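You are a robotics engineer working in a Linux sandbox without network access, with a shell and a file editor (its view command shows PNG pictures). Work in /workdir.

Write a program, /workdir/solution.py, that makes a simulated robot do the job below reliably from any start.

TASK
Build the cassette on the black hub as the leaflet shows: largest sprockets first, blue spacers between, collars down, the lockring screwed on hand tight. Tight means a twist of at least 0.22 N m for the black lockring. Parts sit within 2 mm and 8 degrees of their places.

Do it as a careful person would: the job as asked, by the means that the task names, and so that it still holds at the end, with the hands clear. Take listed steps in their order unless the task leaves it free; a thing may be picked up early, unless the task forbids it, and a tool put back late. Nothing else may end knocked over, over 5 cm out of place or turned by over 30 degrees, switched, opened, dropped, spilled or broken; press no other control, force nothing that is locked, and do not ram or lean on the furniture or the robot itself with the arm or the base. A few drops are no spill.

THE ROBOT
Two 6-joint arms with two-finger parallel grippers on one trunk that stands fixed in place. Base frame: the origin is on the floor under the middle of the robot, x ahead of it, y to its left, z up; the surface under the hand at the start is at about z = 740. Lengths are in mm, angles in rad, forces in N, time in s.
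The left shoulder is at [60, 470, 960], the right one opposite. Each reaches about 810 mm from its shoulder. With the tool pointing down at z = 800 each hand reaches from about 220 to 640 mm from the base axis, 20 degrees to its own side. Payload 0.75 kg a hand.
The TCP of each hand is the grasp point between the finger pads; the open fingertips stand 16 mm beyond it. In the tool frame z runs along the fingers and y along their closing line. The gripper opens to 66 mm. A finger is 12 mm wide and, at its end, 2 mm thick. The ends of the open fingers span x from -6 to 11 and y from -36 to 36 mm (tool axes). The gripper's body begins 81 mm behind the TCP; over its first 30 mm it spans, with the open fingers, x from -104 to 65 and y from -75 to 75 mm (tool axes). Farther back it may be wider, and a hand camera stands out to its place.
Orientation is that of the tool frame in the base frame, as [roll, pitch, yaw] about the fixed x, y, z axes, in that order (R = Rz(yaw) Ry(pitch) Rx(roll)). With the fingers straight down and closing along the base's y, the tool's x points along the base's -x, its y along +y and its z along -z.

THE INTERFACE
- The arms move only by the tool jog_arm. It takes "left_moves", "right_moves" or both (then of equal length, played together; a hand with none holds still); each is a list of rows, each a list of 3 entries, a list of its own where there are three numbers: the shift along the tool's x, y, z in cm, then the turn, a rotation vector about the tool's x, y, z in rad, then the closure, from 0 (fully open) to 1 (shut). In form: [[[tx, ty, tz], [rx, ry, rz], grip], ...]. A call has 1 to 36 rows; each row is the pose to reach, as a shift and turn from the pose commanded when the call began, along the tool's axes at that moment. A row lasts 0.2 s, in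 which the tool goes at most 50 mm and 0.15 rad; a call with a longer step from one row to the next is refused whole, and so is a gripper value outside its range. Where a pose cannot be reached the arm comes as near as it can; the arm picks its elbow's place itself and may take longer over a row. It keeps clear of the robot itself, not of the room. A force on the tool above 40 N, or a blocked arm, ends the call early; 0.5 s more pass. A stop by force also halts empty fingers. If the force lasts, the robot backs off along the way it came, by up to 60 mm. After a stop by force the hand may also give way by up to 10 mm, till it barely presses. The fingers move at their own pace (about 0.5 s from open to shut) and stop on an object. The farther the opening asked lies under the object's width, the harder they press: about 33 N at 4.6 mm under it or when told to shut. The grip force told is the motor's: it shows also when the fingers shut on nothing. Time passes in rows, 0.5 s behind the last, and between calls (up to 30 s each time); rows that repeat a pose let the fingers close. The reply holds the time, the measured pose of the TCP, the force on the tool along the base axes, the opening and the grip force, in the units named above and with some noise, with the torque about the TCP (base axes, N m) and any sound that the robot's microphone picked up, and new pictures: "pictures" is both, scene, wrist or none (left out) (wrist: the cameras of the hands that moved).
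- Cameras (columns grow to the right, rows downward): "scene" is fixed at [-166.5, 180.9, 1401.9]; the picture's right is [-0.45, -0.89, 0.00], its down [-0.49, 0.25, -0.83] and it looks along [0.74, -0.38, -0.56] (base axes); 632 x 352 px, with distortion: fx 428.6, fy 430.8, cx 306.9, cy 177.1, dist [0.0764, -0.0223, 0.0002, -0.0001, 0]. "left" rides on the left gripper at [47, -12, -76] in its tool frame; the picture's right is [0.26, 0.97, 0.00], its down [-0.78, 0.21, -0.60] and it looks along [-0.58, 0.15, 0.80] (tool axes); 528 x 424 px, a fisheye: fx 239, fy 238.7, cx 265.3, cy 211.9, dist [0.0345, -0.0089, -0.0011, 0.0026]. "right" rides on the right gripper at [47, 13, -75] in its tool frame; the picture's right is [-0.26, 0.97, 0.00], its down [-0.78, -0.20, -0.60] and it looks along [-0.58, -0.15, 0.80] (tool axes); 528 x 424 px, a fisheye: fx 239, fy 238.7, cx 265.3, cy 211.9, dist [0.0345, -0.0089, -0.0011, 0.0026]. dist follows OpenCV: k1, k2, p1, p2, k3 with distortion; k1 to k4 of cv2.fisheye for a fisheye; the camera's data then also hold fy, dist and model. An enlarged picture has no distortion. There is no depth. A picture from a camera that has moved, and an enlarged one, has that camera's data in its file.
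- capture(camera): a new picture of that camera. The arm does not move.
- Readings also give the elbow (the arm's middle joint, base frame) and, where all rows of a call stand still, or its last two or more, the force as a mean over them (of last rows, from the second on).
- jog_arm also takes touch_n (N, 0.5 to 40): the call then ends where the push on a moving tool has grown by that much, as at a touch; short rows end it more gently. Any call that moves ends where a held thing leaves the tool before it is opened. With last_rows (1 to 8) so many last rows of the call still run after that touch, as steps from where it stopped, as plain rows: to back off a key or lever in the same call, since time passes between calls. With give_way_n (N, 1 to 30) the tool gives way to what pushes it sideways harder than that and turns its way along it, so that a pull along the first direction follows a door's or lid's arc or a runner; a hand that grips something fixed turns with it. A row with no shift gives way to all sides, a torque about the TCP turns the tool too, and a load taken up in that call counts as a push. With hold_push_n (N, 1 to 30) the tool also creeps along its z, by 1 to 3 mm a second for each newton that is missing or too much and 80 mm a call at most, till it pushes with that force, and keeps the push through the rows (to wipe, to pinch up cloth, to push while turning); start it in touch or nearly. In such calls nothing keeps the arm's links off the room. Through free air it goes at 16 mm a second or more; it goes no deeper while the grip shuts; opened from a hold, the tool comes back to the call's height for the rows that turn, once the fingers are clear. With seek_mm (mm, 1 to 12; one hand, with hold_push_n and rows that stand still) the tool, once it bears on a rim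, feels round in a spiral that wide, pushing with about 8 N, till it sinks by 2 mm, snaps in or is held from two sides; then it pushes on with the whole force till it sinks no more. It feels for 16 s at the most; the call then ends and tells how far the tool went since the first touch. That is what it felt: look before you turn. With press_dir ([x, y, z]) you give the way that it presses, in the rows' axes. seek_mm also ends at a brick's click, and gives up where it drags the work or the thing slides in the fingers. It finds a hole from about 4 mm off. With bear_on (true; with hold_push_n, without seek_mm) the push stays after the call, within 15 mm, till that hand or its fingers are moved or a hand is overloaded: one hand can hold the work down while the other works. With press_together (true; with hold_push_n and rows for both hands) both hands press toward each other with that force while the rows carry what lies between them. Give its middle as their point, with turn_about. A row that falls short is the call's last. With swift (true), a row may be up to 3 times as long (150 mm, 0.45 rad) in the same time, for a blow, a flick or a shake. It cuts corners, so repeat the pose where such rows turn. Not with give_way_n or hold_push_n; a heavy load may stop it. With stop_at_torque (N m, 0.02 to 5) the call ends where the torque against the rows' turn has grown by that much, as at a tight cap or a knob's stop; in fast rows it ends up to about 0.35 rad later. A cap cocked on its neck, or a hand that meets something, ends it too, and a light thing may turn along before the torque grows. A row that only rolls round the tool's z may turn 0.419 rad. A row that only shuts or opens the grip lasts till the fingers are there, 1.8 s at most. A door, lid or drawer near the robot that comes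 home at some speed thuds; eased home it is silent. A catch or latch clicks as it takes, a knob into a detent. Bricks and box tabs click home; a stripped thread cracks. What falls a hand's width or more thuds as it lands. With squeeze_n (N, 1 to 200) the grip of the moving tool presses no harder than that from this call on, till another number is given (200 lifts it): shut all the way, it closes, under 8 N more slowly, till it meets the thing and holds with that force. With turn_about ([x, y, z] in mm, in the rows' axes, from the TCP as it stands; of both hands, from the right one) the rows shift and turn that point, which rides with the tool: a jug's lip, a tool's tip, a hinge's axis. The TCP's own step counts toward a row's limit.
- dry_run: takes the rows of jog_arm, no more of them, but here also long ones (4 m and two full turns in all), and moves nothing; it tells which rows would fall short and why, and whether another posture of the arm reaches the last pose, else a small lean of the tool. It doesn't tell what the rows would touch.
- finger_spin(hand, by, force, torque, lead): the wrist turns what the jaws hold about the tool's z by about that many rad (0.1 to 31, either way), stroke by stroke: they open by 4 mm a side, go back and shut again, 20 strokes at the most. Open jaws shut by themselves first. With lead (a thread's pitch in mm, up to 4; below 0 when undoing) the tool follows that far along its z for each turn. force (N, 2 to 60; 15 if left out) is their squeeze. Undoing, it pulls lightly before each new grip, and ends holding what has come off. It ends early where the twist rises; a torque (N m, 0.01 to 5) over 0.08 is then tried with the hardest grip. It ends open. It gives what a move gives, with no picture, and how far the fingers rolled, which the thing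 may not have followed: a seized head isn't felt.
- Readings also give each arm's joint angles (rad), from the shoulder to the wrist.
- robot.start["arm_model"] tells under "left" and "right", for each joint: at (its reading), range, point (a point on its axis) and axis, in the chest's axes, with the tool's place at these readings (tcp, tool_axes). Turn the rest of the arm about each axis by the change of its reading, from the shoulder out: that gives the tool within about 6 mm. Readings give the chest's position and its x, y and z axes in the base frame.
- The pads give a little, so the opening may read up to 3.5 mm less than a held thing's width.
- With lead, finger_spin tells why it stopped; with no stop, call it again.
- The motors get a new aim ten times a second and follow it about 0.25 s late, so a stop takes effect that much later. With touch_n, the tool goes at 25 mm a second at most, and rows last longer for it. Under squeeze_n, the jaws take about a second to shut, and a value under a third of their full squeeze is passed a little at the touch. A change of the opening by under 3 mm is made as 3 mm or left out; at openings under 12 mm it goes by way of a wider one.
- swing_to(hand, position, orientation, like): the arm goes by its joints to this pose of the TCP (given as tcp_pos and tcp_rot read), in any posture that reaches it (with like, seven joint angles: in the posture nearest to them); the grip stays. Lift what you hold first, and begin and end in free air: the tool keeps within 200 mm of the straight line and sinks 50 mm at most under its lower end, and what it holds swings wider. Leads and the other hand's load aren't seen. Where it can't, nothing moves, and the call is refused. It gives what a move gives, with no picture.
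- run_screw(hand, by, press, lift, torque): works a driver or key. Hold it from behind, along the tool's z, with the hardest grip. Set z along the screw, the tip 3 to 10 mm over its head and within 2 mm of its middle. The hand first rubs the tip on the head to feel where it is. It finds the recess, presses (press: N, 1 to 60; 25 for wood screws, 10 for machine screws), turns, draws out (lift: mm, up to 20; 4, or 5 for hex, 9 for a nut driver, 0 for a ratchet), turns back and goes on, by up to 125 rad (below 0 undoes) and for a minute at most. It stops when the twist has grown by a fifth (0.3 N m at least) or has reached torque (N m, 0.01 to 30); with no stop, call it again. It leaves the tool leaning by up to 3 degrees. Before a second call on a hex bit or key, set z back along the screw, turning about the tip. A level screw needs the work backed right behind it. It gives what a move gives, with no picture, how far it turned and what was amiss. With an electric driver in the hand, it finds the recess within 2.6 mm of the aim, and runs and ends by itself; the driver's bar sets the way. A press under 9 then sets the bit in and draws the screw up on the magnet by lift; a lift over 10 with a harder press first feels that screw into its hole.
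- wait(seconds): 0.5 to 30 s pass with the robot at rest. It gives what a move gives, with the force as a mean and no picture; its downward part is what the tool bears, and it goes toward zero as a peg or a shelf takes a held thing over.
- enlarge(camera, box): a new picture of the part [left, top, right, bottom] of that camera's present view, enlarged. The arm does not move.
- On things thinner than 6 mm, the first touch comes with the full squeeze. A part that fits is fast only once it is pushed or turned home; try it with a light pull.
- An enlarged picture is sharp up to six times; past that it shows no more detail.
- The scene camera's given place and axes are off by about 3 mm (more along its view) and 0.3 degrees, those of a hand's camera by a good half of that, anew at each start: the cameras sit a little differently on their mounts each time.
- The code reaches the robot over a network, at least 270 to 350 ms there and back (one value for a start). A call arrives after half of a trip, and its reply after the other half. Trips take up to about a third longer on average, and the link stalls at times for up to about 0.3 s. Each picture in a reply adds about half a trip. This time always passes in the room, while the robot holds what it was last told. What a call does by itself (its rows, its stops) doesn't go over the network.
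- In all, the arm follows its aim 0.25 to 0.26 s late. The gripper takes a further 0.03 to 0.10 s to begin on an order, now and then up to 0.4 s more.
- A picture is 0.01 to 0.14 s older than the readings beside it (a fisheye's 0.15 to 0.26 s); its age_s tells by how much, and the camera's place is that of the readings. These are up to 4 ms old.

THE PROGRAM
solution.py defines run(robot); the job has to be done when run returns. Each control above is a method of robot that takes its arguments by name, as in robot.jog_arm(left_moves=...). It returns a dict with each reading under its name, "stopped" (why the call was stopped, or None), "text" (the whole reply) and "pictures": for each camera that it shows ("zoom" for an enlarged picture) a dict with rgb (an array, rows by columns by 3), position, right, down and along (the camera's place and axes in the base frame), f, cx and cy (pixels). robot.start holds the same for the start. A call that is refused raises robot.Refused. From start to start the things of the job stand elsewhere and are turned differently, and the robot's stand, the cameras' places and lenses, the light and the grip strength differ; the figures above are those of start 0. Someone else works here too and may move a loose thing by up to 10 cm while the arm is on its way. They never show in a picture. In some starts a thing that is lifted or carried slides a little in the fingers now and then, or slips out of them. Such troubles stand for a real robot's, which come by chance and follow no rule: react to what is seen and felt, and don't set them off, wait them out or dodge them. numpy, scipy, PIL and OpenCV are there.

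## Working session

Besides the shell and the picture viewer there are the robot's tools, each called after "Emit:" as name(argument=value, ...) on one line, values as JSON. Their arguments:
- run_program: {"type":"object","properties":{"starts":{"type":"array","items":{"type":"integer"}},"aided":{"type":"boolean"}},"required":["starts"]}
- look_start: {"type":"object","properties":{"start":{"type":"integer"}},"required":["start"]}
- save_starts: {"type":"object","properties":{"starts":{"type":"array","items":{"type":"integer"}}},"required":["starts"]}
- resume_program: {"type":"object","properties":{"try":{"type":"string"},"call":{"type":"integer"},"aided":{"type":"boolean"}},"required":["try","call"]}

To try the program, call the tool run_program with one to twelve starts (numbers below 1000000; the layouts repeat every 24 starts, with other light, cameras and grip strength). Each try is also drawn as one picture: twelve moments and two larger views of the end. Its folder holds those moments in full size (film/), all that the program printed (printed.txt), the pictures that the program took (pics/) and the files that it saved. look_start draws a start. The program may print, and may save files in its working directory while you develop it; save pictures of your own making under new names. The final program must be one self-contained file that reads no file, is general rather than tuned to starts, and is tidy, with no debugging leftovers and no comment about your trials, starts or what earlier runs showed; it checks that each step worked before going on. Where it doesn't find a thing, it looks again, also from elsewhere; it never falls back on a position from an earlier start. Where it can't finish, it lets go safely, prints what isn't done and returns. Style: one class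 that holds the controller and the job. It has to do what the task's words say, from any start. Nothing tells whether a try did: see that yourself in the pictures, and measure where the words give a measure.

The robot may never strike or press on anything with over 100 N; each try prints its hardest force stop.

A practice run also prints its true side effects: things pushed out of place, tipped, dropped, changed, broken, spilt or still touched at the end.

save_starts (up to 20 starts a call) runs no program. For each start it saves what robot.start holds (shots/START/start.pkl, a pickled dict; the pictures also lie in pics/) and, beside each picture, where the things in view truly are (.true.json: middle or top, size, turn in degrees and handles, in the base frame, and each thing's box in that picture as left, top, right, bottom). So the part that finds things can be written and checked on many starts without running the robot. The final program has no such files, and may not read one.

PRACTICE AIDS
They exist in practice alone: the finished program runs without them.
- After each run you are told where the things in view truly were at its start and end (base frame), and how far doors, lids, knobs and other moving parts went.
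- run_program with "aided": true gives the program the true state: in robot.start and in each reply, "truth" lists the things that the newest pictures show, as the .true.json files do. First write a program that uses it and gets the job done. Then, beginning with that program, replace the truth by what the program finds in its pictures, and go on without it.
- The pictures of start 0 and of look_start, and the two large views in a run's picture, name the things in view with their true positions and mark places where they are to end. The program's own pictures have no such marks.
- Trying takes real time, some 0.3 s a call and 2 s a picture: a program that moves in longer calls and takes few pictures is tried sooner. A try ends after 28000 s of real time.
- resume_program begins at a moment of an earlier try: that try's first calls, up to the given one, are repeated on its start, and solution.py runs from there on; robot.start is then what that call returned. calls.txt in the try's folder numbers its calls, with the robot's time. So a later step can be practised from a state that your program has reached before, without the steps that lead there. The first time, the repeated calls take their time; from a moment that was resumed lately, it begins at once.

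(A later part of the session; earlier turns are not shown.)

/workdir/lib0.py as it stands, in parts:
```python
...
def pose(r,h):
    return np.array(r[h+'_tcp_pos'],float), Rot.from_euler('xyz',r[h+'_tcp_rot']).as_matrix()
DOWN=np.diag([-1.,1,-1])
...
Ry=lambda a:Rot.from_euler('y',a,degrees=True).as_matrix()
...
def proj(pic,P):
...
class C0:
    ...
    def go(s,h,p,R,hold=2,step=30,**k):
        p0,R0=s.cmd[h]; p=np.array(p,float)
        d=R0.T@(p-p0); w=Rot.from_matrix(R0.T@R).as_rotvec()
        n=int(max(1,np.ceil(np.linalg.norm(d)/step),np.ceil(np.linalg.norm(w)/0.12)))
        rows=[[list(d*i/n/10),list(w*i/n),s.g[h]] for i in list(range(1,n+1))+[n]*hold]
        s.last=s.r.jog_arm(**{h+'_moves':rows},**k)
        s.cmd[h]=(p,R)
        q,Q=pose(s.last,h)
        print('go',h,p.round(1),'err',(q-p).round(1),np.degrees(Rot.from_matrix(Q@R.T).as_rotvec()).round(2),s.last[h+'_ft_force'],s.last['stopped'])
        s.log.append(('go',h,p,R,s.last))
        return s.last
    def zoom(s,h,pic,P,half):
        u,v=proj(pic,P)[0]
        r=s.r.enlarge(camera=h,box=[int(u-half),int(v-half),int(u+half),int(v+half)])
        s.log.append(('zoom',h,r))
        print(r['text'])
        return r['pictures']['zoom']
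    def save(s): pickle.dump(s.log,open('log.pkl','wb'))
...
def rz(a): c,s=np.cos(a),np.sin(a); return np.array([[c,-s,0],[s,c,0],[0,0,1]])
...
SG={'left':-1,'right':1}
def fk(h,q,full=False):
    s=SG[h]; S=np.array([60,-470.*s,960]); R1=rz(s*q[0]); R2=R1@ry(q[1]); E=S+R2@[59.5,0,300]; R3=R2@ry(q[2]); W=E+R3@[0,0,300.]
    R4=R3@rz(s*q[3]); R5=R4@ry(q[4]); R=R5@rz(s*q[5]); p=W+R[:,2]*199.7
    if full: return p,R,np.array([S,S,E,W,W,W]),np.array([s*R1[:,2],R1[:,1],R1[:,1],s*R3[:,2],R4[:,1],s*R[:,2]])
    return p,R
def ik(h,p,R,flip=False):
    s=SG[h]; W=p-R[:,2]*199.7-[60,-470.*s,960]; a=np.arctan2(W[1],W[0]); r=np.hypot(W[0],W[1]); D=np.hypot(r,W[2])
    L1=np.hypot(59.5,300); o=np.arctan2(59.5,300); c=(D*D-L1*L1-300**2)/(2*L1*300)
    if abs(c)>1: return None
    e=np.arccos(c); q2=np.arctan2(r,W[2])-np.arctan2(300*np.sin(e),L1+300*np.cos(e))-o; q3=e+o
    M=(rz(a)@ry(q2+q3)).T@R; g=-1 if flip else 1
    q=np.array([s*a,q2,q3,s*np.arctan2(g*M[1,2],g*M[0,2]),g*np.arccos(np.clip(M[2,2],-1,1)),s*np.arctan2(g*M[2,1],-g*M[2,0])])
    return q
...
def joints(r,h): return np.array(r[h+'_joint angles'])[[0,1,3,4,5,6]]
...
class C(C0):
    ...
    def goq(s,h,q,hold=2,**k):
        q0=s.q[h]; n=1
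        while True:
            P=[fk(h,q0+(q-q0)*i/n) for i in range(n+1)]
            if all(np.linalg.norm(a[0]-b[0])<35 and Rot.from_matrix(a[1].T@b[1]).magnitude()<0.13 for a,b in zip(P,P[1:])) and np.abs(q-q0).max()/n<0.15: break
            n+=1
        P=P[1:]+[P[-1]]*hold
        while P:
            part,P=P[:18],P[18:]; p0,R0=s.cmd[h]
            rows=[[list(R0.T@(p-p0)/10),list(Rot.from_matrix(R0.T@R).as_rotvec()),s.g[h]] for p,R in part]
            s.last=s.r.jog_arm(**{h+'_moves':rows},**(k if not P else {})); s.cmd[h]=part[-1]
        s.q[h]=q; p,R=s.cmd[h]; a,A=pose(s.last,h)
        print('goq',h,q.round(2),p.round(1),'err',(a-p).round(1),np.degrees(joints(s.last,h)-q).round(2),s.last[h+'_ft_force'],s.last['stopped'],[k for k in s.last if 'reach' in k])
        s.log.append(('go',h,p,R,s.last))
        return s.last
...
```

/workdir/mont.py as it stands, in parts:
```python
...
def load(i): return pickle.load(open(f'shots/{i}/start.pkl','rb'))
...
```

View /workdir/v/m.png

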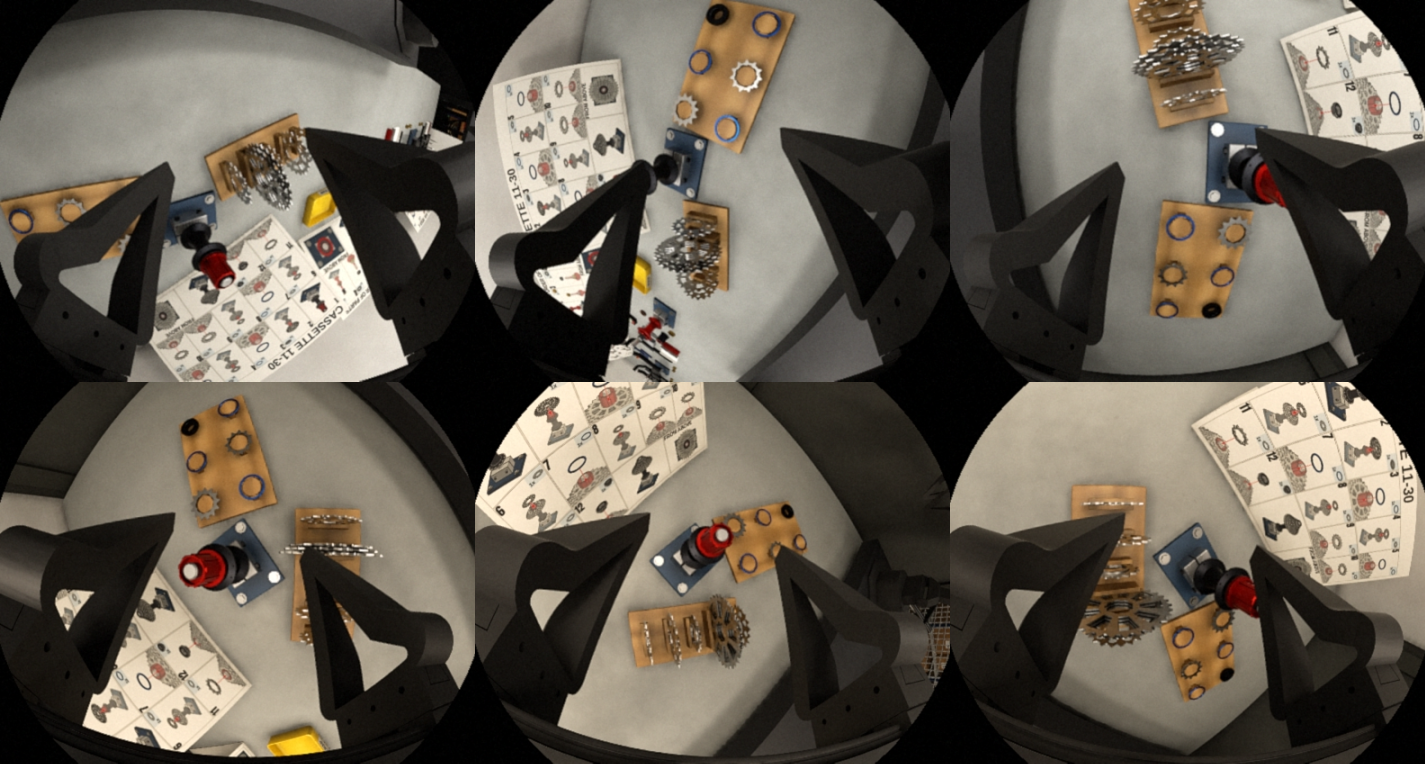

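```bash
cd /workdir; cat > fit0.py <<'E'
from lib0 import *
from scipy.optimize import least_squares
from scipy.ndimage import map_coordinates
import sys
def campose(pic): return pic['position'].copy(), Rot.from_matrix(np.array([pic['right'],pic['down'],pic['along']]).T).as_matrix()
def withpose(pic,p,R): d=dict(pic); d.update(position=p,right=R[:,0],down=R[:,1],along=R[:,2]); return d
def cues(pic):
    im=cv2.GaussianBlur(pic['rgb'].astype('f4'),(0,0),0.7)
    s=im.sum(2); sat=(im.max(2)-im.min(2))/(im.max(2)+1)
    g=np.median(im[(s>200)&(sat<0.3)&(im.max(2)<245)],0); im=im/g; s=im.sum(2)+0.12
    return dict(wood=(im[...,0]-im[...,2])/s/0.25, blue=(im[...,2]-im[...,0])/s/0.2, red=(im[...,0]-im[...,1]*2+im[...,2]*0.5)/s/0.4, lum=s/3)
def boxsil(cam,L,W,H,step=6):
    # cam in object frame; returns unit coords (-1..1,-1..1,0..1), tangents
    out=[];tan=[]
    for ax,(a,b) in enumerate(((L,W),(W,L))):
        for s in(-1,1):
            z=0 if cam[ax]*s>a/2 else 1
            t=np.linspace(-0.92,0.92,int(b/step)); P=np.zeros((len(t),3)); P[:,ax]=s; P[:,1-ax]=t; P[:,2]=z
            T=np.zeros_like(P); T[:,1-ax]=1; O=np.zeros_like(P); O[:,ax]=s
            out.append(P); tan.append(np.c_[T,O])
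    return np.vstack(out),np.vstack(tan)
def world(o,U):  # o: x,y,yaw,L,W,H
    return (U*[o[3]/2,o[4]/2,o[5]])@rz(o[2]).T+[o[0],o[1],740]
def search(pic,cue,lum,P,T,O,rng):
    a=proj(pic,P); t=proj(pic,P+T*0.5)-a; n=np.c_[t[:,1],-t[:,0]]; n/=np.linalg.norm(n,axis=1)[:,None]
    n*=np.sign(((proj(pic,P+O*0.5)-a)*n).sum(1))[:,None]
    s=np.arange(-rng-4,rng+4.01,0.5); X=a[:,None]+n[:,None]*s[:,None]
    c=map_coordinates(cue,[X[...,1],X[...,0]],order=1,cval=0); l=map_coordinates(lum,[X[...,1],X[...,0]],order=1,cval=0)
    g=c[:,6:-10]-c[:,10:-6]; ss=s[8:-8]
    good=(c[:,2:-14]>0.45)&(np.abs(c[:,14:-2])<0.4)&(l[:,16:]>0.3)
    g2=np.where(good,g,0)*(1-0.3*(ss/rng)**2); k=np.clip(g2.argmax(1),1,len(ss)-2); i=np.arange(len(k))
    okk=(g2[i,k]>0.25)&(g[i,k]>=g[i,k-1])&(g[i,k]>=g[i,k+1])
    d=ss[k]+0.25*(g[i,k-1]-g[i,k+1])/np.minimum(g[i,k-1]-2*g[i,k]+g[i,k+1],-1e-6)
    return a+n*d[:,None],n,okk
def measure(pic,cu,objs,rng):
    M=[]
    for j,o in enumerate(objs):
        U,TO=boxsil(rz(o[2]).T@(pic['position']-[o[0],o[1],740]),*o[3:6],step=6 if j<2 else 3)
        uv,n,k=search(pic,cu['wood' if j<2 else 'blue'],cu['lum'],world(o,U),TO[:,:3]@rz(o[2]).T,TO[:,3:]@rz(o[2]).T,rng)
        M.append((U[k],uv[k],n[k]))
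    return M
def resid(pic,objs,M):
    return np.concatenate([((proj(pic,world(o,U))-uv)*n).sum(1) if len(U) else [] for o,(U,uv,n) in zip(objs,M)])
def moved(pic,x):
    p,R=campose(pic); return withpose(pic,p+x[:3],Rot.from_rotvec(x[3:]/300).as_matrix()@R)
def coarse(pic,cu,objs):
    pts=[]
    for j,o in enumerate(objs):
        g=np.array([[a,b,1] for a in np.linspace(-.9,.9,10) for b in np.linspace(-.9,.9,6)]); pts.append(world(o,g))
    W=cv2.GaussianBlur((cu['wood']>0.5).astype('f4')-((abs(cu['wood'])<0.3)&(cu['lum']>0.5)).astype('f4'),(0,0),2)
    P=np.vstack(pts[:2]); best=(-1e9,)
    for a in range(-40,41,8):
        for b in range(-40,41,8):
            for c in range(-30,31,15):
                x=np.r_[0,0,0,np.array([pic['right'],pic['down'],pic['along']]).T@[a,b,c]]
                uv=proj(moved(pic,x),P); sc=map_coordinates(W,uv.T[::-1],order=0).sum()
                if sc>best[0]: best=(sc,x)
    return best[1]
if __name__=='__main__':
    run=sys.argv[1]; objs=np.array(eval(sys.argv[2]),float); objs[:,2]=np.radians(objs[:,2]); o0=objs.copy()
    L=pickle.load(open(run+'/log.pkl','rb'))
    V=[dict(h=e[1],r=e[4],pic=e[4]['pictures'][e[1]],cmd=(e[2],e[3])) for e in L if e[0]=='go' and e[4].get('pictures')]
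    for v in V: v['cu']=cues(v['pic']); v['x']=coarse(v['pic'],v['cu'],objs)
    for it,rng in enumerate((14,10,8,5,4,3,2.5,2,2)):
        H=np.zeros((18,18)); b=np.zeros(18)
        for v in V:
            M=measure(moved(v['pic'],v['x']),v['cu'],objs,rng if it>2 else rng); v['M']=M
            f=lambda x:np.r_[resid(moved(v['pic'],x),objs,M),x[:3]/25*.5,x[3:]/40*.5]
            s=least_squares(f,v['x'],loss='cauchy',f_scale=rng/4); v['x']=s.x; v['H']=s.jac.T@s.jac
            r=resid(moved(v['pic'],s.x),objs,M); v['n']=len(r); v['rms']=np.median(np.abs(r))*1.48 if len(r) else 9
            if v['n']<60 or v['rms']>rng/3: continue
            w=1/np.sqrt(1+(r/(rng/4))**2); pc=moved(v['pic'],s.x)
            Jo=np.array([(resid(pc,objs+1e-4*np.eye(18)[i].reshape(3,6),M)-r)/1e-4 for i in range(18)]).T*w[:,None]
            Jx=np.array([(resid(moved(v['pic'],s.x+1e-3*np.eye(6)[i]),objs,M)-r)/1e-3 for i in range(6)]).T*w[:,None]
            A=np.linalg.inv(Jx.T@Jx+1e-4*np.eye(6)); B=Jo.T@Jx
            H+=Jo.T@Jo-B@A@B.T; b+=Jo.T@(r*w)-B@A@(Jx.T@(r*w))
        pw=(1/np.array([[.05,.05,.01,2,2,1],[.05,.05,.01,2,2,1],[20,20,.5,20,20,3]]).ravel())**2
        objs-=np.linalg.solve(H+np.diag(pw),b+pw*(objs-o0).ravel()).reshape(3,6)
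    o=objs.copy(); o[:,2]=np.degrees(o[:,2]); print(o.round(2))
    print([(v['n'],round(float(v['rms']),2)) for v in V])
    for v in V: del v['cu']; v['true']=campose(moved(v['pic'],v['x']))
    pickle.dump((V,objs),open(run+'/fit.pkl','wb'))
E
(python3 fit0.py runs/008_start0 "[[457,-287,-98,236,144,10],[418,56,-75,210,100,8],[495,-100.5,-90,120,90,10]]" > a.txt &
python3 fit0.py runs/008_start4 "[[431,-285,-111,236,144,10],[411,-11,-126,210,100,8],[503,-100,-75,120,90,10]]" > b.txt; wait); cat a.txt b.txt
```

```text
[[ 457.   -287.    -97.67  236.49  144.16    5.51]
 [ 418.     56.    -75.02  211.09  100.42    4.21]
 [ 510.02 -105.82  -89.84  118.68   87.97    3.83]]
[(222, 0.14), (151, 0.14), (150, 0.16), (156, 0.16), (190, 0.17), (179, 0.16), (141, 0.17), (207, 0.16), (201, 0.17), (162, 0.16), (145, 0.2), (164, 0.16), (177, 0.24), (158, 0.16), (55, 0.23), (213, 0.18), (157, 0.17), (191, 0.18), (165, 0.16), (138, 0.13), (180, 0.19), (173, 0.23), (197, 0.15), (212, 0.19), (160, 0.15), (202, 0.15), (195, 0.15), (174, 0.24), (196, 0.16), (212, 0.16), (175, 0.16), (194, 0.19), (172, 0.19), (153, 0.21), (223, 0.18), (214, 0.18), (133, 0.18), (166, 0.19), (143, 0.2), (188, 0.17), (181, 0.13), (132, 0.15), (227, 0.19), (190, 0.19), (141, 0.23), (200, 0.18), (215, 0.2), (162, 0.2), (207, 0.16), (161, 0.15), (189, 0.25), (184, 0.18), (206, 0.17), (207, 0.17), (181, 0.2), (177, 0.19)]
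[[ 431.   -285.   -111.03  236.57  144.46    5.23]
 [ 411.    -11.   -125.86  210.57  100.92    3.76]
 [ 510.39 -104.91  -89.86  118.24   87.96    3.81]]
[(212, 0.14), (148, 0.12), (168, 0.19), (209, 0.17), (205, 0.13), (193, 0.2), (171, 0.12), (215, 0.16), (232, 0.21), (181, 0.18), (155, 0.18), (196, 0.15), (180, 0.19), (169, 0.17), (160, 0.17), (214, 0.19), (174, 0.16), (223, 0.18), (182, 0.15), (167, 0.14), (205, 0.14), (164, 0.15), (210, 0.15), (204, 0.13), (177, 0.13), (181, 0.13), (200, 0.17), (190, 0.23), (188, 0.18), (196, 0.18), (214, 0.15), (149, 0.2), (191, 0.19), (190, 0.22), (194, 0.22), (198, 0.16), (166, 0.16), (178, 0.2), (160, 0.18), (193, 0.14), (184, 0.15), (167, 0.16), (208, 0.16), (199, 0.15), (154, 0.21), (210, 0.23), (215, 0.17), (184, 0.19), (197, 0.3), (165, 0.18), (190, 0.24), (160, 0.17), (220, 0.15), (201, 0.22), (179, 0.14), (171, 0.17)]
```

```bash
cd /workdir; cat > err0.py <<'E'
from lib0 import *
from scipy.optimize import least_squares
np.set_printoptions(linewidth=200,suppress=True,precision=2)
def tau(h,q):
    p,R,pts,ax=fk(h,q,True); S,E,W=pts[0],pts[2],pts[3]
    ms=[((S+E)/2,0.8,1),((E+W)/2,0.7,2),(W+R[:,2]*90,0.9,5)]
    return np.array([sum(m*np.cross((c-pts[j])/1000,[0,0,-9.81])@ax[j] for c,m,k in ms if k>=j) for j in range(6)])
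for run in ('runs/008_start0','runs/008_start4'):
    V,objs=pickle.load(open(run+'/fit.pkl','rb'))
    for h in SG:
        D=[]
        for v in V:
            if v['h']!=h or v['n']<100: continue
            q=joints(v['r'],h); pic=v['pic']; p0=pic['position']; R0=np.array([pic['right'],pic['down'],pic['along']]).T
            p1,R1=v['true']; e=np.r_[p1-p0,300*Rot.from_matrix(R1@R0.T).as_rotvec()]
            p,R,pts,ax=fk(h,q,True); J=np.vstack([np.cross(ax,p0-pts).T,300*ax.T])*np.pi/180
            qc=ik(h,*v['cmd'])
            M=np.zeros((6,6)); M[:3,:3]=R; M[3:,3:]=R*300*np.pi/180
            B=np.zeros((6,6)); B[:3,:3]=np.eye(3); B[3:,3:]=np.eye(3)*300*np.pi/180; B[:3,3:]=np.cross(np.eye(3),p0-pts[0]).T*np.pi/180
            D.append(dict(e=e,J=J,t=tau(h,q),q=q,M=M,B=B,dq=np.degrees(q-qc),H=v['H'],R=R))
        models={'off':lambda d:d['J'],
          'off+mount':lambda d:np.c_[d['J'],d['M']],
          'off+mount+base':lambda d:np.c_[d['J'],d['M'],d['B']],
          'off+flex':lambda d:np.c_[d['J'],(d['J']*d['t'])[:,1:5]],
          'off+flex+mount':lambda d:np.c_[d['J'],(d['J']*d['t'])[:,1:5],d['M']],
          'off+flex+sgn+mount':lambda d:np.c_[d['J'],(d['J']*d['t'])[:,1:5],(d['J']*np.tanh(d['t']*20))[:,3:5],d['M']],
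          'off+flex+mount+scale':lambda d:np.c_[d['J'],(d['J']*d['t'])[:,1:5],d['M'],d['J']*d['q']],
          'off+flex+mount+base':lambda d:np.c_[d['J'],(d['J']*d['t'])[:,1:5],d['M'],d['B']],
          }
        print(run,h,len(D))
        for k,f in models.items():
            A=np.vstack([f(d) for d in D]); e=np.concatenate([d['e'] for d in D]); x=np.linalg.solve(A.T@A+0.05*np.eye(A.shape[1]),A.T@e)
            r=(e-A@x).reshape(-1,6); print('  ',k,'pos',r[:,:3].std(0),'rot',r[:,3:].std(0)/300*57.3, x if k in('off+flex+mount','off+flex+sgn+mount') else '')
E
python3 err0.py
```

```text
runs/008_start0 left 28
   off pos [3.28 2.61 1.94] rot [0.17 0.57 0.27] 
   off+mount pos [2.95 3.15 2.31] rot [0.14 0.54 0.18] 
   off+mount+base pos [2.89 0.97 1.15] rot [0.13 0.34 0.09] 
   off+flex pos [3.27 2.9  1.24] rot [0.27 0.47 0.26] 
   off+flex+mount pos [2.79 3.5  1.23] rot [0.32 0.45 0.17] [ 1.14 -3.07  3.42 -0.87 -3.97 -0.75  0.15 -0.21  0.97  0.34 -2.45  0.4   6.54  0.18  0.05  0.13]
   off+flex+sgn+mount pos [2.79 3.5  1.24] rot [0.31 0.45 0.17] [ 1.14 -3.07  3.33 -0.87 -3.97 -0.7   0.15 -0.19  0.96  0.18  0.    0.06 -2.46  0.43  6.56  0.18  0.04  0.17]
   off+flex+mount+scale pos [2.77 3.21 1.39] rot [0.3  0.43 0.25] 
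   off+flex+mount+base pos [2.78 1.09 0.87] rot [0.15 0.32 0.1 ] 
runs/008_start0 right 27
   off pos [2.51 2.7  1.84] rot [0.2  0.5  0.31] 
   off+mount pos [2.51 2.8  1.92] rot [0.17 0.45 0.22] 
   off+mount+base pos [1.85 1.1  0.85] rot [0.2  0.33 0.1 ] 
   off+flex pos [2.41 2.83 1.55] rot [0.29 0.37 0.27] 
   off+flex+mount pos [2.25 2.89 1.45] rot [0.27 0.38 0.19] [ 0.26 -2.19  1.87  1.1  -3.65  2.52  0.16  0.    0.79  0.16 -0.64 -1.05  2.16 -0.32 -0.03 -2.9 ]
   off+flex+sgn+mount pos [2.27 2.89 1.44] rot [0.27 0.37 0.19] [ 0.27 -2.18  1.85  1.09 -3.66  2.56  0.16  0.01  0.97  0.44 -0.09 -0.09 -0.65 -1.09  2.16 -0.32 -0.04 -2.95]
   off+flex+mount+scale pos [1.95 2.55 1.57] rot [0.24 0.34 0.26] 
   off+flex+mount+base pos [1.79 1.11 0.7 ] rot [0.2  0.31 0.1 ] 
runs/008_start4 left 28
   off pos [1.24 0.9  0.83] rot [0.2  0.36 0.15] 
   off+mount pos [1.19 1.02 0.83] rot [0.12 0.29 0.09] 
   off+mount+base pos [1.12 0.72 0.74] rot [0.14 0.19 0.08] 
   off+flex pos [1.23 0.86 0.9 ] rot [0.18 0.34 0.16] 
   off+flex+mount pos [1.14 1.   0.8 ] rot [0.14 0.25 0.1 ] [ 1.28 -0.94  0.96 -2.77 -2.22  2.6   0.04  0.03  0.52  0.41  0.05  0.84  0.6   0.33  0.36  0.89]
   off+flex+sgn+mount pos [1.16 1.01 0.79] rot [0.14 0.24 0.1 ] [ 1.28 -0.94  0.82 -2.77 -2.21  2.59  0.04  0.06  0.6   0.19 -0.03  0.08  0.03  0.83  0.62  0.33  0.36  0.88]
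   off+flex+mount+scale pos [1.13 0.99 0.79] rot [0.15 0.25 0.09] 
   off+flex+mount+base pos [1.13 0.68 0.73] rot [0.11 0.18 0.07] 
runs/008_start4 right 28
   off pos [2.05 1.35 1.14] rot [0.25 0.35 0.13] 
   off+mount pos [2.02 1.41 1.14] rot [0.22 0.31 0.12] 
   off+mount+base pos [1.82 1.33 0.68] rot [0.2  0.31 0.06] 
   off+flex pos [2.03 1.32 1.27] rot [0.22 0.32 0.13] 
   off+flex+mount pos [1.96 1.39 1.25] rot [0.2  0.3  0.12] [-0.44 -0.41 -0.07  1.65 -1.24  1.6   0.04  0.15  0.19 -0.31  0.03  0.68  0.19 -0.01 -0.14  0.48]
   off+flex+sgn+mount pos [1.98 1.41 1.23] rot [0.19 0.3  0.13] [-0.44 -0.4  -0.11  1.63 -1.22  1.57  0.04  0.16  0.52 -0.63 -0.16  0.08 -0.02  0.71  0.21 -0.02 -0.16  0.5 ]
   off+flex+mount+scale pos [1.73 1.47 1.22] rot [0.21 0.29 0.11] 
   off+flex+mount+base pos [1.79 1.35 0.63] rot [0.2  0.28 0.07] 
```

```bash
cd /workdir; cat > err1.py <<'E'
from fit0 import *
np.set_printoptions(linewidth=220,suppress=True,precision=2)
def tau(h,q):
    p,R,pts,ax=fk(h,q,True); S,E,W=pts[0],pts[2],pts[3]
    ms=[((S+E)/2,0.8,1),((E+W)/2,0.7,2),(W+R[:,2]*90,0.9,5)]
    return np.array([sum(m*np.cross((c-pts[j])/1000,[0,0,-9.81])@ax[j] for c,m,k in ms if k>=j) for j in range(6)])
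run=sys.argv[1]
V,objs=pickle.load(open(run+'/fit.pkl','rb'))
V=[v for v in V if v['n']>100]
for v in V:
    h=v['h']; p,R=pose(v['r'],h); v['q']=q=ik(h,p,R); v['t']=tau(h,q); c,C_=campose(v['pic']); v['mount']=(R.T@(c-p),R.T@C_)
    v['dq']=np.degrees(q-ik(h,*v['cmd']))
for i,v in enumerate(V): v['dir']=np.sign(v['q']-V[i-1]['q'])
G={'off':6,'flex':6,'mount':6,'scale':6,'back':6,'sgn':6,'base':6,'lens':3,'sin':6,'cos':6}
def cam(v,P):
    z=np.zeros(6); g=lambda k:P.get(k,z)
    q=v['q']+np.radians(g('off')+g('flex')*v['t']+g('scale')*v['q']+g('back')*v['dir']+g('sgn')*np.tanh(20*v['t'])+g('sin')*np.sin(v['q'])+g('cos')*np.cos(v['q']))
    p,R=fk(v['h'],q); m=g('mount'); b=g('base'); S=np.array([60,-470*SG[v['h']],960]); B=Rot.from_rotvec(np.radians(b[3:])).as_matrix()
    p=S+B@(p-S)+b[:3]; R=B@R
    d=withpose(v['pic'],p+R@(v['mount'][0]+m[:3]),R@Rot.from_rotvec(np.radians(m[3:])).as_matrix()@v['mount'][1])
    l=g('lens'); d['f']=d['f']+l[0]; d['fy']=d['fy']+l[0]; d['cx']=d['cx']+l[1]; d['cy']=d['cy']+l[2]
    return d
o0=objs.copy()
for keys in eval(sys.argv[2]):
    n=sum(G[k] for k in keys)
    def unpack(x):
        out={}
        for j,h in enumerate(SG):
            i=j*n; out[h]={}
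            for k in keys: out[h][k]=x[i:i+G[k]]; i+=G[k]
        return out,o0+x[2*n:].reshape(3,6)*[1,1,.01,1,1,1]
    def f(x,parts=False):
        P,o=unpack(x); r=[resid(cam(v,P[v['h']]),o,v['M']) for v in V]
        if parts: return r
        return np.concatenate(r+[x*0.1])
    x=np.zeros(2*n+18)
    for it in range(6):
        r=f(x); w=1/np.sqrt(1+(r/(0.5 if it>2 else 30))**2); w[-len(x):]=1
        if it in(0,1,3): J=np.array([(f(x+1e-3*e)-r)/1e-3 for e in np.eye(len(x))]).T
        x-=np.linalg.lstsq(J*w[:,None],r*w,rcond=None)[0]
    P,o=unpack(x); r=np.concatenate(f(x,True)); o[:,2]*=57.296
    print(keys,'rms',round(1.48*np.median(abs(r)),3))
    for h in P: print('   ',h,*[f'{k} {a}' for k,a in P[h].items()])
    print('   ',o.ravel())
E
K="[['off'],['off','mount'],['off','mount','flex'],['off','mount','flex','lens'],['off','mount','flex','back'],['off','mount','flex','scale'],['off','mount','flex','base']]"
python3 err1.py runs/008_start0 "$K" > a.txt & python3 err1.py runs/008_start4 "$K" > b.txt; wait; cat a.txt b.txt
```

```text
['off'] rms 0.535
    left off [ 0.83  0.36  0.03 -2.58 -1.89  1.62]
    right off [-0.26  0.42 -0.3   1.37 -1.23  1.96]
    [ 435.07 -283.37 -110.8   237.54  144.9     3.67  413.81  -10.11 -125.66  208.42   99.47    5.73  513.55 -102.8   -89.47  117.83   88.58    3.17]
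['off', 'mount'] rms 0.275
    left off [ 1.02  0.06  0.37 -2.79 -2.01 -0.46] mount [ 0.4  -2.22 -1.76  0.13  0.25 -2.12]
    right off [-0.29  0.41 -0.24  1.34 -1.16  2.11] mount [ 0.07  0.72 -0.05 -0.06 -0.14  0.11]
    [ 433.78 -284.22 -111.    236.9   144.84    4.8   413.59  -10.15 -125.84  210.3   100.71    3.73  513.   -103.92  -89.78  118.18   88.18    3.51]
['off', 'mount', 'flex'] rms 0.254
    left off [ 0.97  0.18 -0.32 -2.79 -2.03  1.88] mount [ 0.85 -0.16 -0.65  0.11  0.3   0.31] flex [-0.   -0.03  0.17  0.22  0.05 -0.  ]
    right off [-0.42  0.58 -1.05  1.33 -1.17  0.23] mount [-0.07  2.03  0.25 -0.04 -0.13  1.9 ] flex [ 0.   -0.03  0.22  0.09 -0.19  0.  ]
    [ 434.91 -285.03 -111.03  237.26  145.14    4.69  414.79  -10.56 -125.86  210.71  100.94    3.44  514.35 -104.51  -89.84  118.43   88.38    3.4 ]
['off', 'mount', 'flex', 'lens'] rms 0.253
    left off [ 0.98  0.27 -0.41 -2.8  -2.01  0.04] mount [-0.62 -1.46  1.37  0.2   0.46 -1.5 ] flex [-0.   -0.03  0.18  0.2   0.01  0.  ] lens [-1.44 -0.25 -0.98]
    right off [-0.43  0.57 -0.99  1.33 -1.16  0.57] mount [ 0.18  1.75  0.16 -0.06 -0.11  1.56] flex [ 0.   -0.03  0.2   0.08 -0.19  0.  ] lens [ 0.06  0.   -0.19]
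    [ 434.82 -285.09 -111.06  237.31  145.09    4.89  414.84  -10.63 -125.88  210.65  100.91    3.46  514.38 -104.59  -89.86  118.47   88.38    3.35]
['off', 'mount', 'flex', 'back'] rms 0.25
    left off [ 0.98  0.17 -0.17 -2.79 -2.04  1.13] mount [ 0.69 -0.66 -0.8   0.13  0.29 -0.46] flex [-0.   -0.02  0.13  0.19  0.04  0.  ] back [-0.01 -0.03 -0.03 -0.01 -0.01  0.01]
    right off [-0.4   0.49 -0.95  1.33 -1.18 -0.98] mount [-0.39  2.92  0.52 -0.05 -0.15  3.11] flex [ 0.   -0.03  0.2   0.1  -0.16  0.  ] back [-0.01 -0.   -0.   -0.02 -0.01 -0.02]
    [ 434.75 -284.89 -111.03  237.11  145.03    4.68  414.62  -10.62 -125.85  210.56  100.88    3.46  514.12 -104.49  -89.84  118.34   88.28    3.47]
['off', 'mount', 'flex', 'scale'] rms 0.253
    left off [ 0.99  0.32 -0.64 -2.79 -2.04  2.58] mount [ 1.25  0.42 -0.47  0.09  0.29  1.04] flex [-0.   -0.06  0.23  0.31  0.06  0.  ] scale [-0.03  0.23  0.06  0.03 -0.    0.  ]
    right off [-0.56  0.07 -1.08  1.34 -1.16  1.18] mount [ 0.15  1.3   0.78 -0.01 -0.14  0.92] flex [ 0.    0.03  0.18  0.12 -0.15  0.  ] scale [ 0.11 -0.1   0.14  0.01  0.03  0.  ]
    [ 435.16 -285.47 -111.07  237.48  145.25    4.66  415.17  -10.76 -125.88  210.9   101.08    3.31  514.8  -104.85  -89.85  118.57   88.49    3.31]
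['off', 'mount', 'flex', 'base'] rms 0.243
    left off [ 0.55 -0.12  0.09 -2.82 -1.95 -0.88] mount [ 0.46 -2.5  -1.79  0.06  0.24 -2.39] flex [-0.   -0.01  0.07  0.02 -0.04  0.  ] base [-1.34 -0.98 -2.23 -0.02  0.18 -0.47]
    right off [-0.28 -0.63 -0.06  1.35 -1.11 -0.72] mount [-0.29  2.76 -0.62 -0.   -0.16  2.79] flex [-0.    0.03  0.05 -0.11 -0.22  0.  ] base [-1.57  1.33 -2.73 -0.11  0.39 -0.28]
    [ 431.78 -285.09 -111.13  236.91  144.83    4.36  412.18  -11.13 -125.95  210.38  100.77    3.34  511.34 -105.04  -89.93  118.27   88.15    3.19]Traceback (most recent call last):
  File "/workdir/err1.py", line 11, in <module>
    h=v['h']; p,R=pose(v['r'],h); v['q']=q=ik(h,p,R); v['t']=tau(h,q); c,C_=campose(v['pic']); v['mount']=(R.T@(c-p),R.T@C_)
                                                             ~~~^^^^^
  File "/workdir/err1.py", line 4, in tau
    p,R,pts,ax=fk(h,q,True); S,E,W=pts[0],pts[2],pts[3]
               ~~^^^^^^^^^^
  File "/workdir/lib0.py", line 68, in fk
    s=SG[h]; S=np.array([60,-470.*s,960]); R1=rz(s*q[0]); R2=R1@ry(q[1]); E=S+R2@[59.5,0,300]; R3=R2@ry(q[2]); W=E+R3@[0,0,300.]
                                                   ~^^^
TypeError: 'NoneType' object is not subscriptable
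```

```bash
cd /workdir; sed -i "s/h=v\['h'\]; p,R=pose(v\['r'\],h); v\['q'\]=q=ik(h,p,R);/h=v['h']; v['q']=q=joints(v['r'],h); p,R=fk(h,q);/" err1.py; sed -i "s/return np.concatenate(r+\[x\*0.1\])/return np.concatenate(r+[x*PW])/; s/^    x=np.zeros(2\*n+18)/    x=np.zeros(2*n+18); PW=np.r_[np.tile(np.concatenate([[.3,.3,.3,5,5,5] if k=='mount' else [.1]*G[k] for k in keys]),2),[.1]*18]/" err1.py
K="[['off','mount'],['off','mount','flex'],['off','mount','flex','sgn'],['off','mount','flex','sgn','back']]"
python3 err1.py runs/008_start0 "$K" > a.txt & python3 err1.py runs/008_start4 "$K" > b.txt; wait; cat a.txt b.txt
```

```text
['off', 'mount'] rms 0.329
    left off [ 0.24  0.52 -0.08 -0.68 -3.5  -1.46] mount [ 0.55 -0.26  1.88 -0.26 -0.17  0.  ]
    right off [-0.29  0.56 -0.25  0.91 -3.34 -0.93] mount [-2.03  0.82  2.85 -0.   -0.01 -0.01]
    [ 468.96 -285.8   -97.57  236.33  144.12    4.29  429.25   56.25  -74.9   210.7   100.22    3.96  521.25 -104.92  -89.74  118.09   87.73    3.74]
['off', 'mount', 'flex'] rms 0.332
    left off [ 0.29  0.05 -0.33 -0.66 -3.53 -1.43] mount [ 0.78 -0.02  3.32 -0.2  -0.22 -0.  ] flex [ 0.    0.02  0.15  0.31 -0.07 -0.  ]
    right off [-0.25  0.26 -0.6   0.92 -3.38 -0.94] mount [-1.89  0.56  3.21 -0.05  0.   -0.01] flex [-0.    0.02  0.15  0.18 -0.08  0.  ]
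    [ 468.18 -285.82  -97.54  236.4   144.11    4.28  428.36   56.29  -74.88  210.92  100.36    3.53  520.43 -104.9   -89.7   118.19   87.84    3.43]
['off', 'mount', 'flex', 'sgn'] rms 0.33
    left off [ 0.29 -0.01 -0.11 -0.64 -3.56 -1.43] mount [ 0.7   0.02  3.51 -0.19 -0.21 -0.  ] flex [-0.    0.02  0.13  0.3   0.07 -0.  ] sgn [ 0.   -0.01 -0.11  0.01 -0.03  0.  ]
    right off [-0.25  0.1  -0.27  0.93 -3.38 -0.95] mount [-1.93  0.53  3.38 -0.05 -0.   -0.01] flex [-0.    0.02  0.15  0.3  -0.08  0.  ] sgn [ 0.    0.1  -0.27 -0.04 -0.    0.  ]
    [ 467.98 -285.88  -97.54  236.44  144.12    4.17  428.14   56.2   -74.87  210.89  100.38    3.4   520.21 -104.96  -89.69  118.21   87.87    3.29]
['off', 'mount', 'flex', 'sgn', 'back'] rms 0.337
    left off [ 0.29 -0.16  0.01 -0.63 -3.59 -1.38] mount [ 0.93 -0.12  3.92 -0.16 -0.23 -0.  ] flex [0.   0.04 0.14 0.3  0.19 0.  ] sgn [ 0.   -0.16  0.01  0.05 -0.05  0.  ] back [ 0.   -0.01 -0.01 -0.03  0.03  0.03]
    right off [-0.16  0.15 -0.35  0.94 -3.38 -0.92] mount [-2.05  0.46  3.52 -0.07 -0.01 -0.01] flex [-0.    0.01  0.19  0.27 -0.14  0.  ] sgn [-0.    0.15 -0.35 -0.04  0.   -0.  ] back [ 0.01  0.02  0.01  0.    0.   -0.  ]
    [ 467.6  -285.01  -97.47  236.34  144.06    4.12  427.43   56.96  -74.82  210.93  100.38    3.38  519.65 -104.1   -89.64  118.2    87.92    3.18]
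['off', 'mount'] rms 0.277
    left off [ 1.02  0.05  0.37 -2.79 -2.01  1.64] mount [ 0.95 -0.54 -1.66  0.11  0.25 -0.  ]
    right off [-0.28  0.42 -0.24  1.34 -1.16  2.24] mount [ 0.08  0.63 -0.06 -0.06 -0.13 -0.01]
    [ 433.75 -284.19 -111.01  236.91  144.83    4.77  413.61  -10.13 -125.85  210.3   100.71    3.73  513.   -103.91  -89.79  118.17   88.19    3.5 ]
['off', 'mount', 'flex'] rms 0.256
    left off [ 0.97  0.16 -0.28 -2.79 -2.03  1.56] mount [ 0.86 -0.45 -0.56  0.1   0.29  0.  ] flex [-0.   -0.03  0.16  0.22  0.06 -0.  ]
    right off [-0.42  0.61 -1.03  1.33 -1.16  2.14] mount [ 0.37  0.49  0.18 -0.04 -0.13 -0.  ] flex [ 0.   -0.04  0.2   0.07 -0.19  0.  ]
    [ 434.89 -284.97 -111.04  237.27  145.13    4.67  414.82  -10.5  -125.87  210.7   100.94    3.46  514.37 -104.46  -89.85  118.42   88.38    3.39]
['off', 'mount', 'flex', 'sgn'] rms 0.254
    left off [ 0.97  0.08 -0.15 -2.78 -2.04  1.54] mount [ 0.83 -0.44 -0.44  0.09  0.29  0.  ] flex [ 0.   -0.03  0.17  0.25  0.12  0.  ] sgn [ 0.    0.08 -0.15 -0.01 -0.02  0.  ]
    right off [-0.44  0.29 -0.5   1.34 -1.16  2.15] mount [ 0.37  0.53  0.12 -0.05 -0.13 -0.  ] flex [-0.   -0.03  0.21  0.11 -0.29  0.  ] sgn [ 0.    0.29 -0.5  -0.01  0.03  0.  ]
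    [ 434.71 -285.16 -111.08  237.28  145.13    4.66  414.8   -10.67 -125.9   210.7   100.95    3.43  514.3  -104.7   -89.88  118.44   88.4     3.32]
['off', 'mount', 'flex', 'sgn', 'back'] rms 0.249
    left off [ 0.98  0.1  -0.11 -2.78 -2.04  1.56] mount [ 0.83 -0.35 -0.6   0.11  0.29  0.  ] flex [ 0.   -0.02  0.14  0.2   0.1   0.  ] sgn [-0.    0.1  -0.11 -0.   -0.02 -0.  ] back [-0.01 -0.02 -0.02 -0.02 -0.01  0.  ]
    right off [-0.43  0.25 -0.46  1.35 -1.18  2.14] mount [ 0.35  0.43  0.4  -0.06 -0.14  0.  ] flex [-0.   -0.03  0.2   0.17 -0.26  0.  ] sgn [-0.    0.25 -0.46 -0.03  0.03 -0.  ] back [-0.01  0.   -0.   -0.02 -0.01 -0.01]
    [ 434.59 -285.06 -111.07  237.16  145.05    4.6   414.65  -10.76 -125.89  210.56  100.88    3.43  514.09 -104.7   -89.88  118.35   88.32    3.35]
```

```bash
cd /workdir; python3 - <<'E'
s=open('err1.py').read()
s=s.replace("'sin':6,'cos':6}","'sin':6,'cos':6,'len':6}")
s=s.replace("p,R=fk(v['h'],q); m=","p,R,pts,ax=fk(v['h'],q,True); l=g('len'); p=p+l[0]*(pts[2]-pts[1])/306+l[1]*(pts[3]-pts[2])/300; m=")
s=s.replace("[.1]*18]","[float(sys.argv[3])]*2+[.1]*4+[float(sys.argv[3])]*2+[.1]*10]")
open('err1.py','w').write(s)
E
K="[['off','mount','flex'],['off','mount','flex','len'],['off','mount','flex','base'],['off','mount','flex','len','base','lens']]"
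python3 err1.py runs/008_start0 "$K" 0.1 > a.txt & python3 err1.py runs/008_start0 "$K" 30 > b.txt; wait; cat a.txt b.txt
```

```text
['off', 'mount', 'flex'] rms 0.332
    left off [ 0.29  0.05 -0.33 -0.66 -3.53 -1.43] mount [ 0.78 -0.02  3.32 -0.2  -0.22 -0.  ] flex [ 0.    0.02  0.15  0.31 -0.07 -0.  ]
    right off [-0.25  0.26 -0.6   0.92 -3.38 -0.94] mount [-1.89  0.56  3.21 -0.05  0.   -0.01] flex [-0.    0.02  0.15  0.18 -0.08  0.  ]
    [ 468.18 -285.82  -97.54  236.4   144.11    4.28  428.36   56.29  -74.88  210.92  100.36    3.53  520.43 -104.9   -89.7   118.19   87.84    3.43]
['off', 'mount', 'flex', 'len'] rms 0.332
    left off [ 0.36  0.09 -0.36 -0.66 -3.53 -1.4 ] mount [ 0.59  0.04  3.66 -0.18 -0.22  0.  ] flex [-0.    0.02  0.15  0.3  -0.07  0.  ] len [ 0.18  0.03  0.    0.   -0.   -0.  ]
    right off [-0.27  0.27 -0.6   0.92 -3.38 -0.93] mount [-1.86  0.57  2.9  -0.05 -0.01 -0.  ] flex [-0.    0.01  0.15  0.17 -0.09 -0.  ] len [-0.91 -0.21 -0.   -0.   -0.    0.  ]
    [ 467.56 -286.29  -97.58  236.02  143.91    4.38  427.98   55.48  -74.92  210.8   100.28    3.49  519.85 -105.63  -89.74  118.05   87.71    3.52]
['off', 'mount', 'flex', 'base'] rms 0.316
    left off [ 0.22 -1.42  0.98 -0.69 -3.42 -1.48] mount [ 0.7   0.06  1.41 -0.23 -0.24 -0.  ] flex [ 0.    0.07 -0.11 -0.09 -0.17  0.  ] base [-3.86 -0.7  -5.84  0.38  0.4  -0.25]
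    right off [-0.19  0.13 -0.24  0.92 -3.34 -0.94] mount [-1.7   0.49  2.77 -0.07 -0.04 -0.  ] flex [-0.    0.03  0.06  0.1  -0.07 -0.  ] base [-6.94 -0.04 -0.75  0.13  0.18 -0.19]
    [ 460.61 -286.23  -97.7   236.3   144.      3.99  421.89   55.77  -75.07  210.76  100.36    3.04  513.32 -105.62  -89.87  118.22   87.81    3.07]
['off', 'mount', 'flex', 'len', 'base', 'lens'] rms 0.314
    left off [ 0.23 -1.21  0.79 -0.7  -3.39 -1.37] mount [-0.47  0.67  2.87 -0.33 -0.04 -0.  ] flex [-0.    0.06 -0.09 -0.13 -0.22  0.  ] len [-0.47 -1.75 -0.    0.    0.   -0.  ] base [-3.01 -3.02 -6.97  0.4   0.37 -0.25] lens [-1.33  0.85 -1.01]
    right off [-0.2   0.13 -0.31  0.92 -3.35 -0.93] mount [-2.6   0.24  3.13 -0.08  0.01 -0.  ] flex [-0.    0.02  0.07  0.09 -0.08 -0.  ] len [-1.86 -1.94  0.    0.    0.    0.  ] base [-5.5   2.24 -1.99  0.09  0.19 -0.2 ] lens [-0.89 -0.03 -0.29]
    [ 459.8  -285.34  -97.74  235.08  143.2     4.28  421.4    54.95  -75.09  209.75   99.8     3.28  512.34 -105.65  -89.89  117.58   87.32    3.25]
['off', 'mount', 'flex'] rms 0.549
    left off [ 0.96 -1.64  1.34 -0.54 -3.72 -0.92] mount [ 1.95 -0.65  3.15  0.04 -0.29 -0.01] flex [ 0.    0.14  0.01  0.79  0.36 -0.  ]
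    right off [ 0.25 -1.64  0.8   1.1  -3.48 -0.47] mount [-0.73  0.52  0.95 -0.38 -0.07  0.01] flex [-0.    0.22  0.12  0.64 -0.16 -0.  ]
    [ 457.03 -286.97  -97.63  236.92  143.76    4.09  418.02   55.97  -75.02  212.31  100.29    2.98  509.79 -106.06  -89.77  117.87   87.67    2.32]
['off', 'mount', 'flex', 'len'] rms 0.513
    left off [ 0.97 -0.49  0.09 -0.55 -3.73 -0.99] mount [ 1.86 -0.05  3.25  0.09 -0.27 -0.  ] flex [-0.    0.04  0.17  0.81  0.29 -0.  ] len [-1.43 -2.88  0.   -0.    0.    0.  ]
    right off [ 0.31  0.29 -0.43  1.04 -3.49 -0.43] mount [-0.31  0.71 -0.36 -0.35 -0.12  0.01] flex [-0.    0.03  0.17  0.43 -0.27  0.  ] len [-3.37 -4.36  0.    0.   -0.   -0.  ]
    [ 457.03 -286.97  -97.61  236.67  143.74    4.2   418.01   55.96  -75.05  211.99  100.43    2.69  509.69 -106.01  -89.77  118.03   87.77    2.72]
['off', 'mount', 'flex', 'base'] rms 0.311
    left off [ 0.17 -1.64  1.06 -0.68 -3.43 -1.49] mount [ 1.    0.06  1.22 -0.22 -0.24 -0.  ] flex [-0.    0.07 -0.12 -0.09 -0.17  0.  ] base [-8.05 -0.86 -5.44  0.56  0.48 -0.28]
    right off [-0.18  0.24 -0.39  0.92 -3.35 -0.94] mount [-1.42  0.62  2.58 -0.06 -0.04 -0.  ] flex [ 0.    0.01  0.08  0.08 -0.1   0.  ] base [-10.89  -0.74   0.04   0.07   0.23  -0.18]
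    [ 457.   -286.99  -97.68  236.95  144.4     4.03  418.     55.99  -75.05  211.36  100.64    3.01  509.75 -105.82  -89.85  118.51   88.02    3.21]
['off', 'mount', 'flex', 'len', 'base', 'lens'] rms 0.313
    left off [ 0.21 -1.24  0.81 -0.7  -3.39 -1.37] mount [-0.03  0.56  3.71 -0.32 -0.04 -0.  ] flex [-0.    0.06 -0.09 -0.13 -0.22  0.  ] len [ 1.9   0.53 -0.    0.   -0.    0.  ] base [-9.54  0.84 -5.34  0.42  0.39 -0.23] lens [-1.27  0.84 -0.99]
    right off [-0.17  0.12 -0.3   0.92 -3.35 -0.93] mount [-2.22  0.35  4.08 -0.08  0.01 -0.  ] flex [ 0.    0.02  0.07  0.09 -0.09  0.  ] len [ 0.56  0.41 -0.    0.   -0.   -0.  ] base [-11.33  -1.2   -0.26   0.09   0.2   -0.17] lens [-0.87 -0.03 -0.28]
    [ 457.   -287.    -97.69  236.97  144.36    4.3   418.     56.    -75.04  211.44  100.6     3.29  509.8  -105.82  -89.84  118.52   88.02    3.27]
```

```bash
cd /workdir; sed -i "s/^        print('goq'/        if VERB: print('goq'/; s/^        print('go',/        if VERB: print('go',/; s/^        print(r\['text'\])//; s/^CAM={/VERB=False\nCAM={/" lib0.py; cat lib0.py > solution.py; cat >> solution.py <<'E'
def run(robot):
    c=C(robot)
    c.goq('left',ik('left',np.array([300,480,1060.]),DOWN))
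    P={'right':ik('right',np.array([590,-330,930.]),rz(0.3)@Ry(-8)@DOWN),'left':ik('left',np.array([450,0,1000.]),rz(-0.4)@np.array([[0,0,1],[1,0,0],[0,1,0.]]))}
    for h in P:
        q0=P[h]; c.goq(h,q0)
        p,R=fk(h,q0)
        r=robot.swing_to(hand=h,position=list(p),orientation=list(Rot.from_matrix(R).as_euler('xyz')),like=list(np.insert(q0,2,0)))
        c.log.append(('swing',h,p,R,r))
        for a in list(np.arange(1,9)*0.35)+list(2.8-np.arange(1,17)*0.35)+list(-2.8+np.arange(1,13)*0.35):
            c.goq(h,q0+np.radians(a)*np.array([.5,1,1,.7,.7,.7]),hold=0)
            if abs(abs(a)-1.4)<0.01: c.log.append(('wait',h,*c.cmd[h],robot.wait(seconds=1))); c.log.append(('wait',h,*c.cmd[h],robot.wait(seconds=5)))
        for a in np.arange(1,8)*0.04: c.goq(h,q0+np.radians(1.4+a)*np.array([.5,1,1,.7,.7,.7]),hold=0)
        c.goq(h,ik(h,np.array([300,-480*SG[h],1060.]),DOWN))
    r=robot.dry_run(right_moves=[[[0,0,1],[0,0,0],0]]); c.log.append(('dry',r))
    c.save()
E
cat > pl.py <<'E'
import numpy as np, cv2
def plot(series,size=(320,420),title=''):
    H,W=size; im=np.full((H,W,3),255,'u1'); X=np.concatenate([np.asarray(s[0],float) for s in series]); Y=np.concatenate([np.asarray(s[1],float) for s in series])
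    x0,x1,y0,y1=X.min(),X.max()+1e-9,Y.min(),Y.max()+1e-9; cols=[(200,0,0),(0,0,220),(0,140,0),(0,140,200),(150,0,150),(0,0,0)]
    f=lambda x,y:(int(45+(x-x0)/(x1-x0)*(W-55)),int(H-20-(y-y0)/(y1-y0)*(H-40)))
    for t in np.linspace(y0,y1,5): cv2.line(im,f(x0,t),f(x1,t),(220,)*3); cv2.putText(im,f'{t:.2f}',(0,f(x0,t)[1]),0,0.38,(0,0,0))
    for t in np.linspace(x0,x1,5): cv2.line(im,f(t,y0),f(t,y1),(220,)*3); cv2.putText(im,f'{t:.1f}',(f(t,y0)[0]-15,H-5),0,0.38,(0,0,0))
    for k,s in enumerate(series):
        P=[f(x,y) for x,y in zip(*s[:2])]
        if len(s)<3:
            for a,b in zip(P,P[1:]): cv2.line(im,a,b,cols[k%6],1,cv2.LINE_AA)
        for a in P: cv2.circle(im,a,2,cols[k%6],-1)
    cv2.putText(im,title,(50,12),0,0.45,(0,0,0)); return im
E
```

```text
(no output)
```

Emit:
run_program(starts=[3], aided=true)

```text
start 3: the program ran to its end; ended at 200 s after 116 calls; force stops 0; side effects: none; picture: runs/009_start3/film.png
truly, at the start (base frame, mm): sprocket cluster middle [522.0, 44.0, 812.0], turned 95.0 degrees; blue spacer middle [434.0, -287.0, 763.0], turned -61.0 degrees; twenty-one-tooth sprocket middle [513.0, 124.0, 794.0], turned 5.0 degrees; blue spacer middle [517.0, -435.0, 763.0], turned -61.0 degrees; nineteen-tooth sprocket middle [523.0, 5.0, 790.0], turned 5.0 degrees; blue spacer middle [549.0, -320.0, 763.0], turned -61.0 degrees; seventeen-tooth sprocket middle [510.0, 164.0, 786.0], turned 5.0 degrees; fifteen-tooth sprocket middle [518.0, 85.0, 782.0], turned -85.0 degrees; thirteen-tooth sprocket middle [507.0, -246.0, 764.0], turned -61.0 degrees; eleven-tooth sprocket middle [475.0, -361.0, 764.0], turned -61.0 degrees; black lockring middle [590.0, -394.0, 757.0], turned -61.0 degrees;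 sprocket holder middle [518.0, 85.0, 759.0], turned -85.0 degrees
truly, at the end (base frame, mm): sprocket cluster middle [522.0, 44.0, 812.0], turned 95.0 degrees; blue spacer middle [434.0, -287.0, 763.0], turned -61.0 degrees; twenty-one-tooth sprocket middle [513.0, 124.0, 794.0], turned 5.0 degrees; blue spacer middle [517.0, -435.0, 763.0], turned -61.0 degrees; nineteen-tooth sprocket middle [523.0, 5.0, 790.0], turned 5.0 degrees; blue spacer middle [549.0, -320.0, 763.0], turned -61.0 degrees; seventeen-tooth sprocket middle [510.0, 164.0, 786.0], turned 5.0 degrees; fifteen-tooth sprocket middle [518.0, 85.0, 782.0], turned -85.0 degrees; thirteen-tooth sprocket middle [507.0, -246.0, 764.0], turned -61.0 degrees; eleven-tooth sprocket middle [475.0, -361.0, 764.0], turned -61.0 degrees; black lockring middle [590.0, -394.0, 757.0], turned -61.0 degrees; peg board middle [512.0, -340.0, 752.0], turned -61.0 degrees; tall red riser middle [460.0, 690.0, 750.0], turned -90.0 degrees
```

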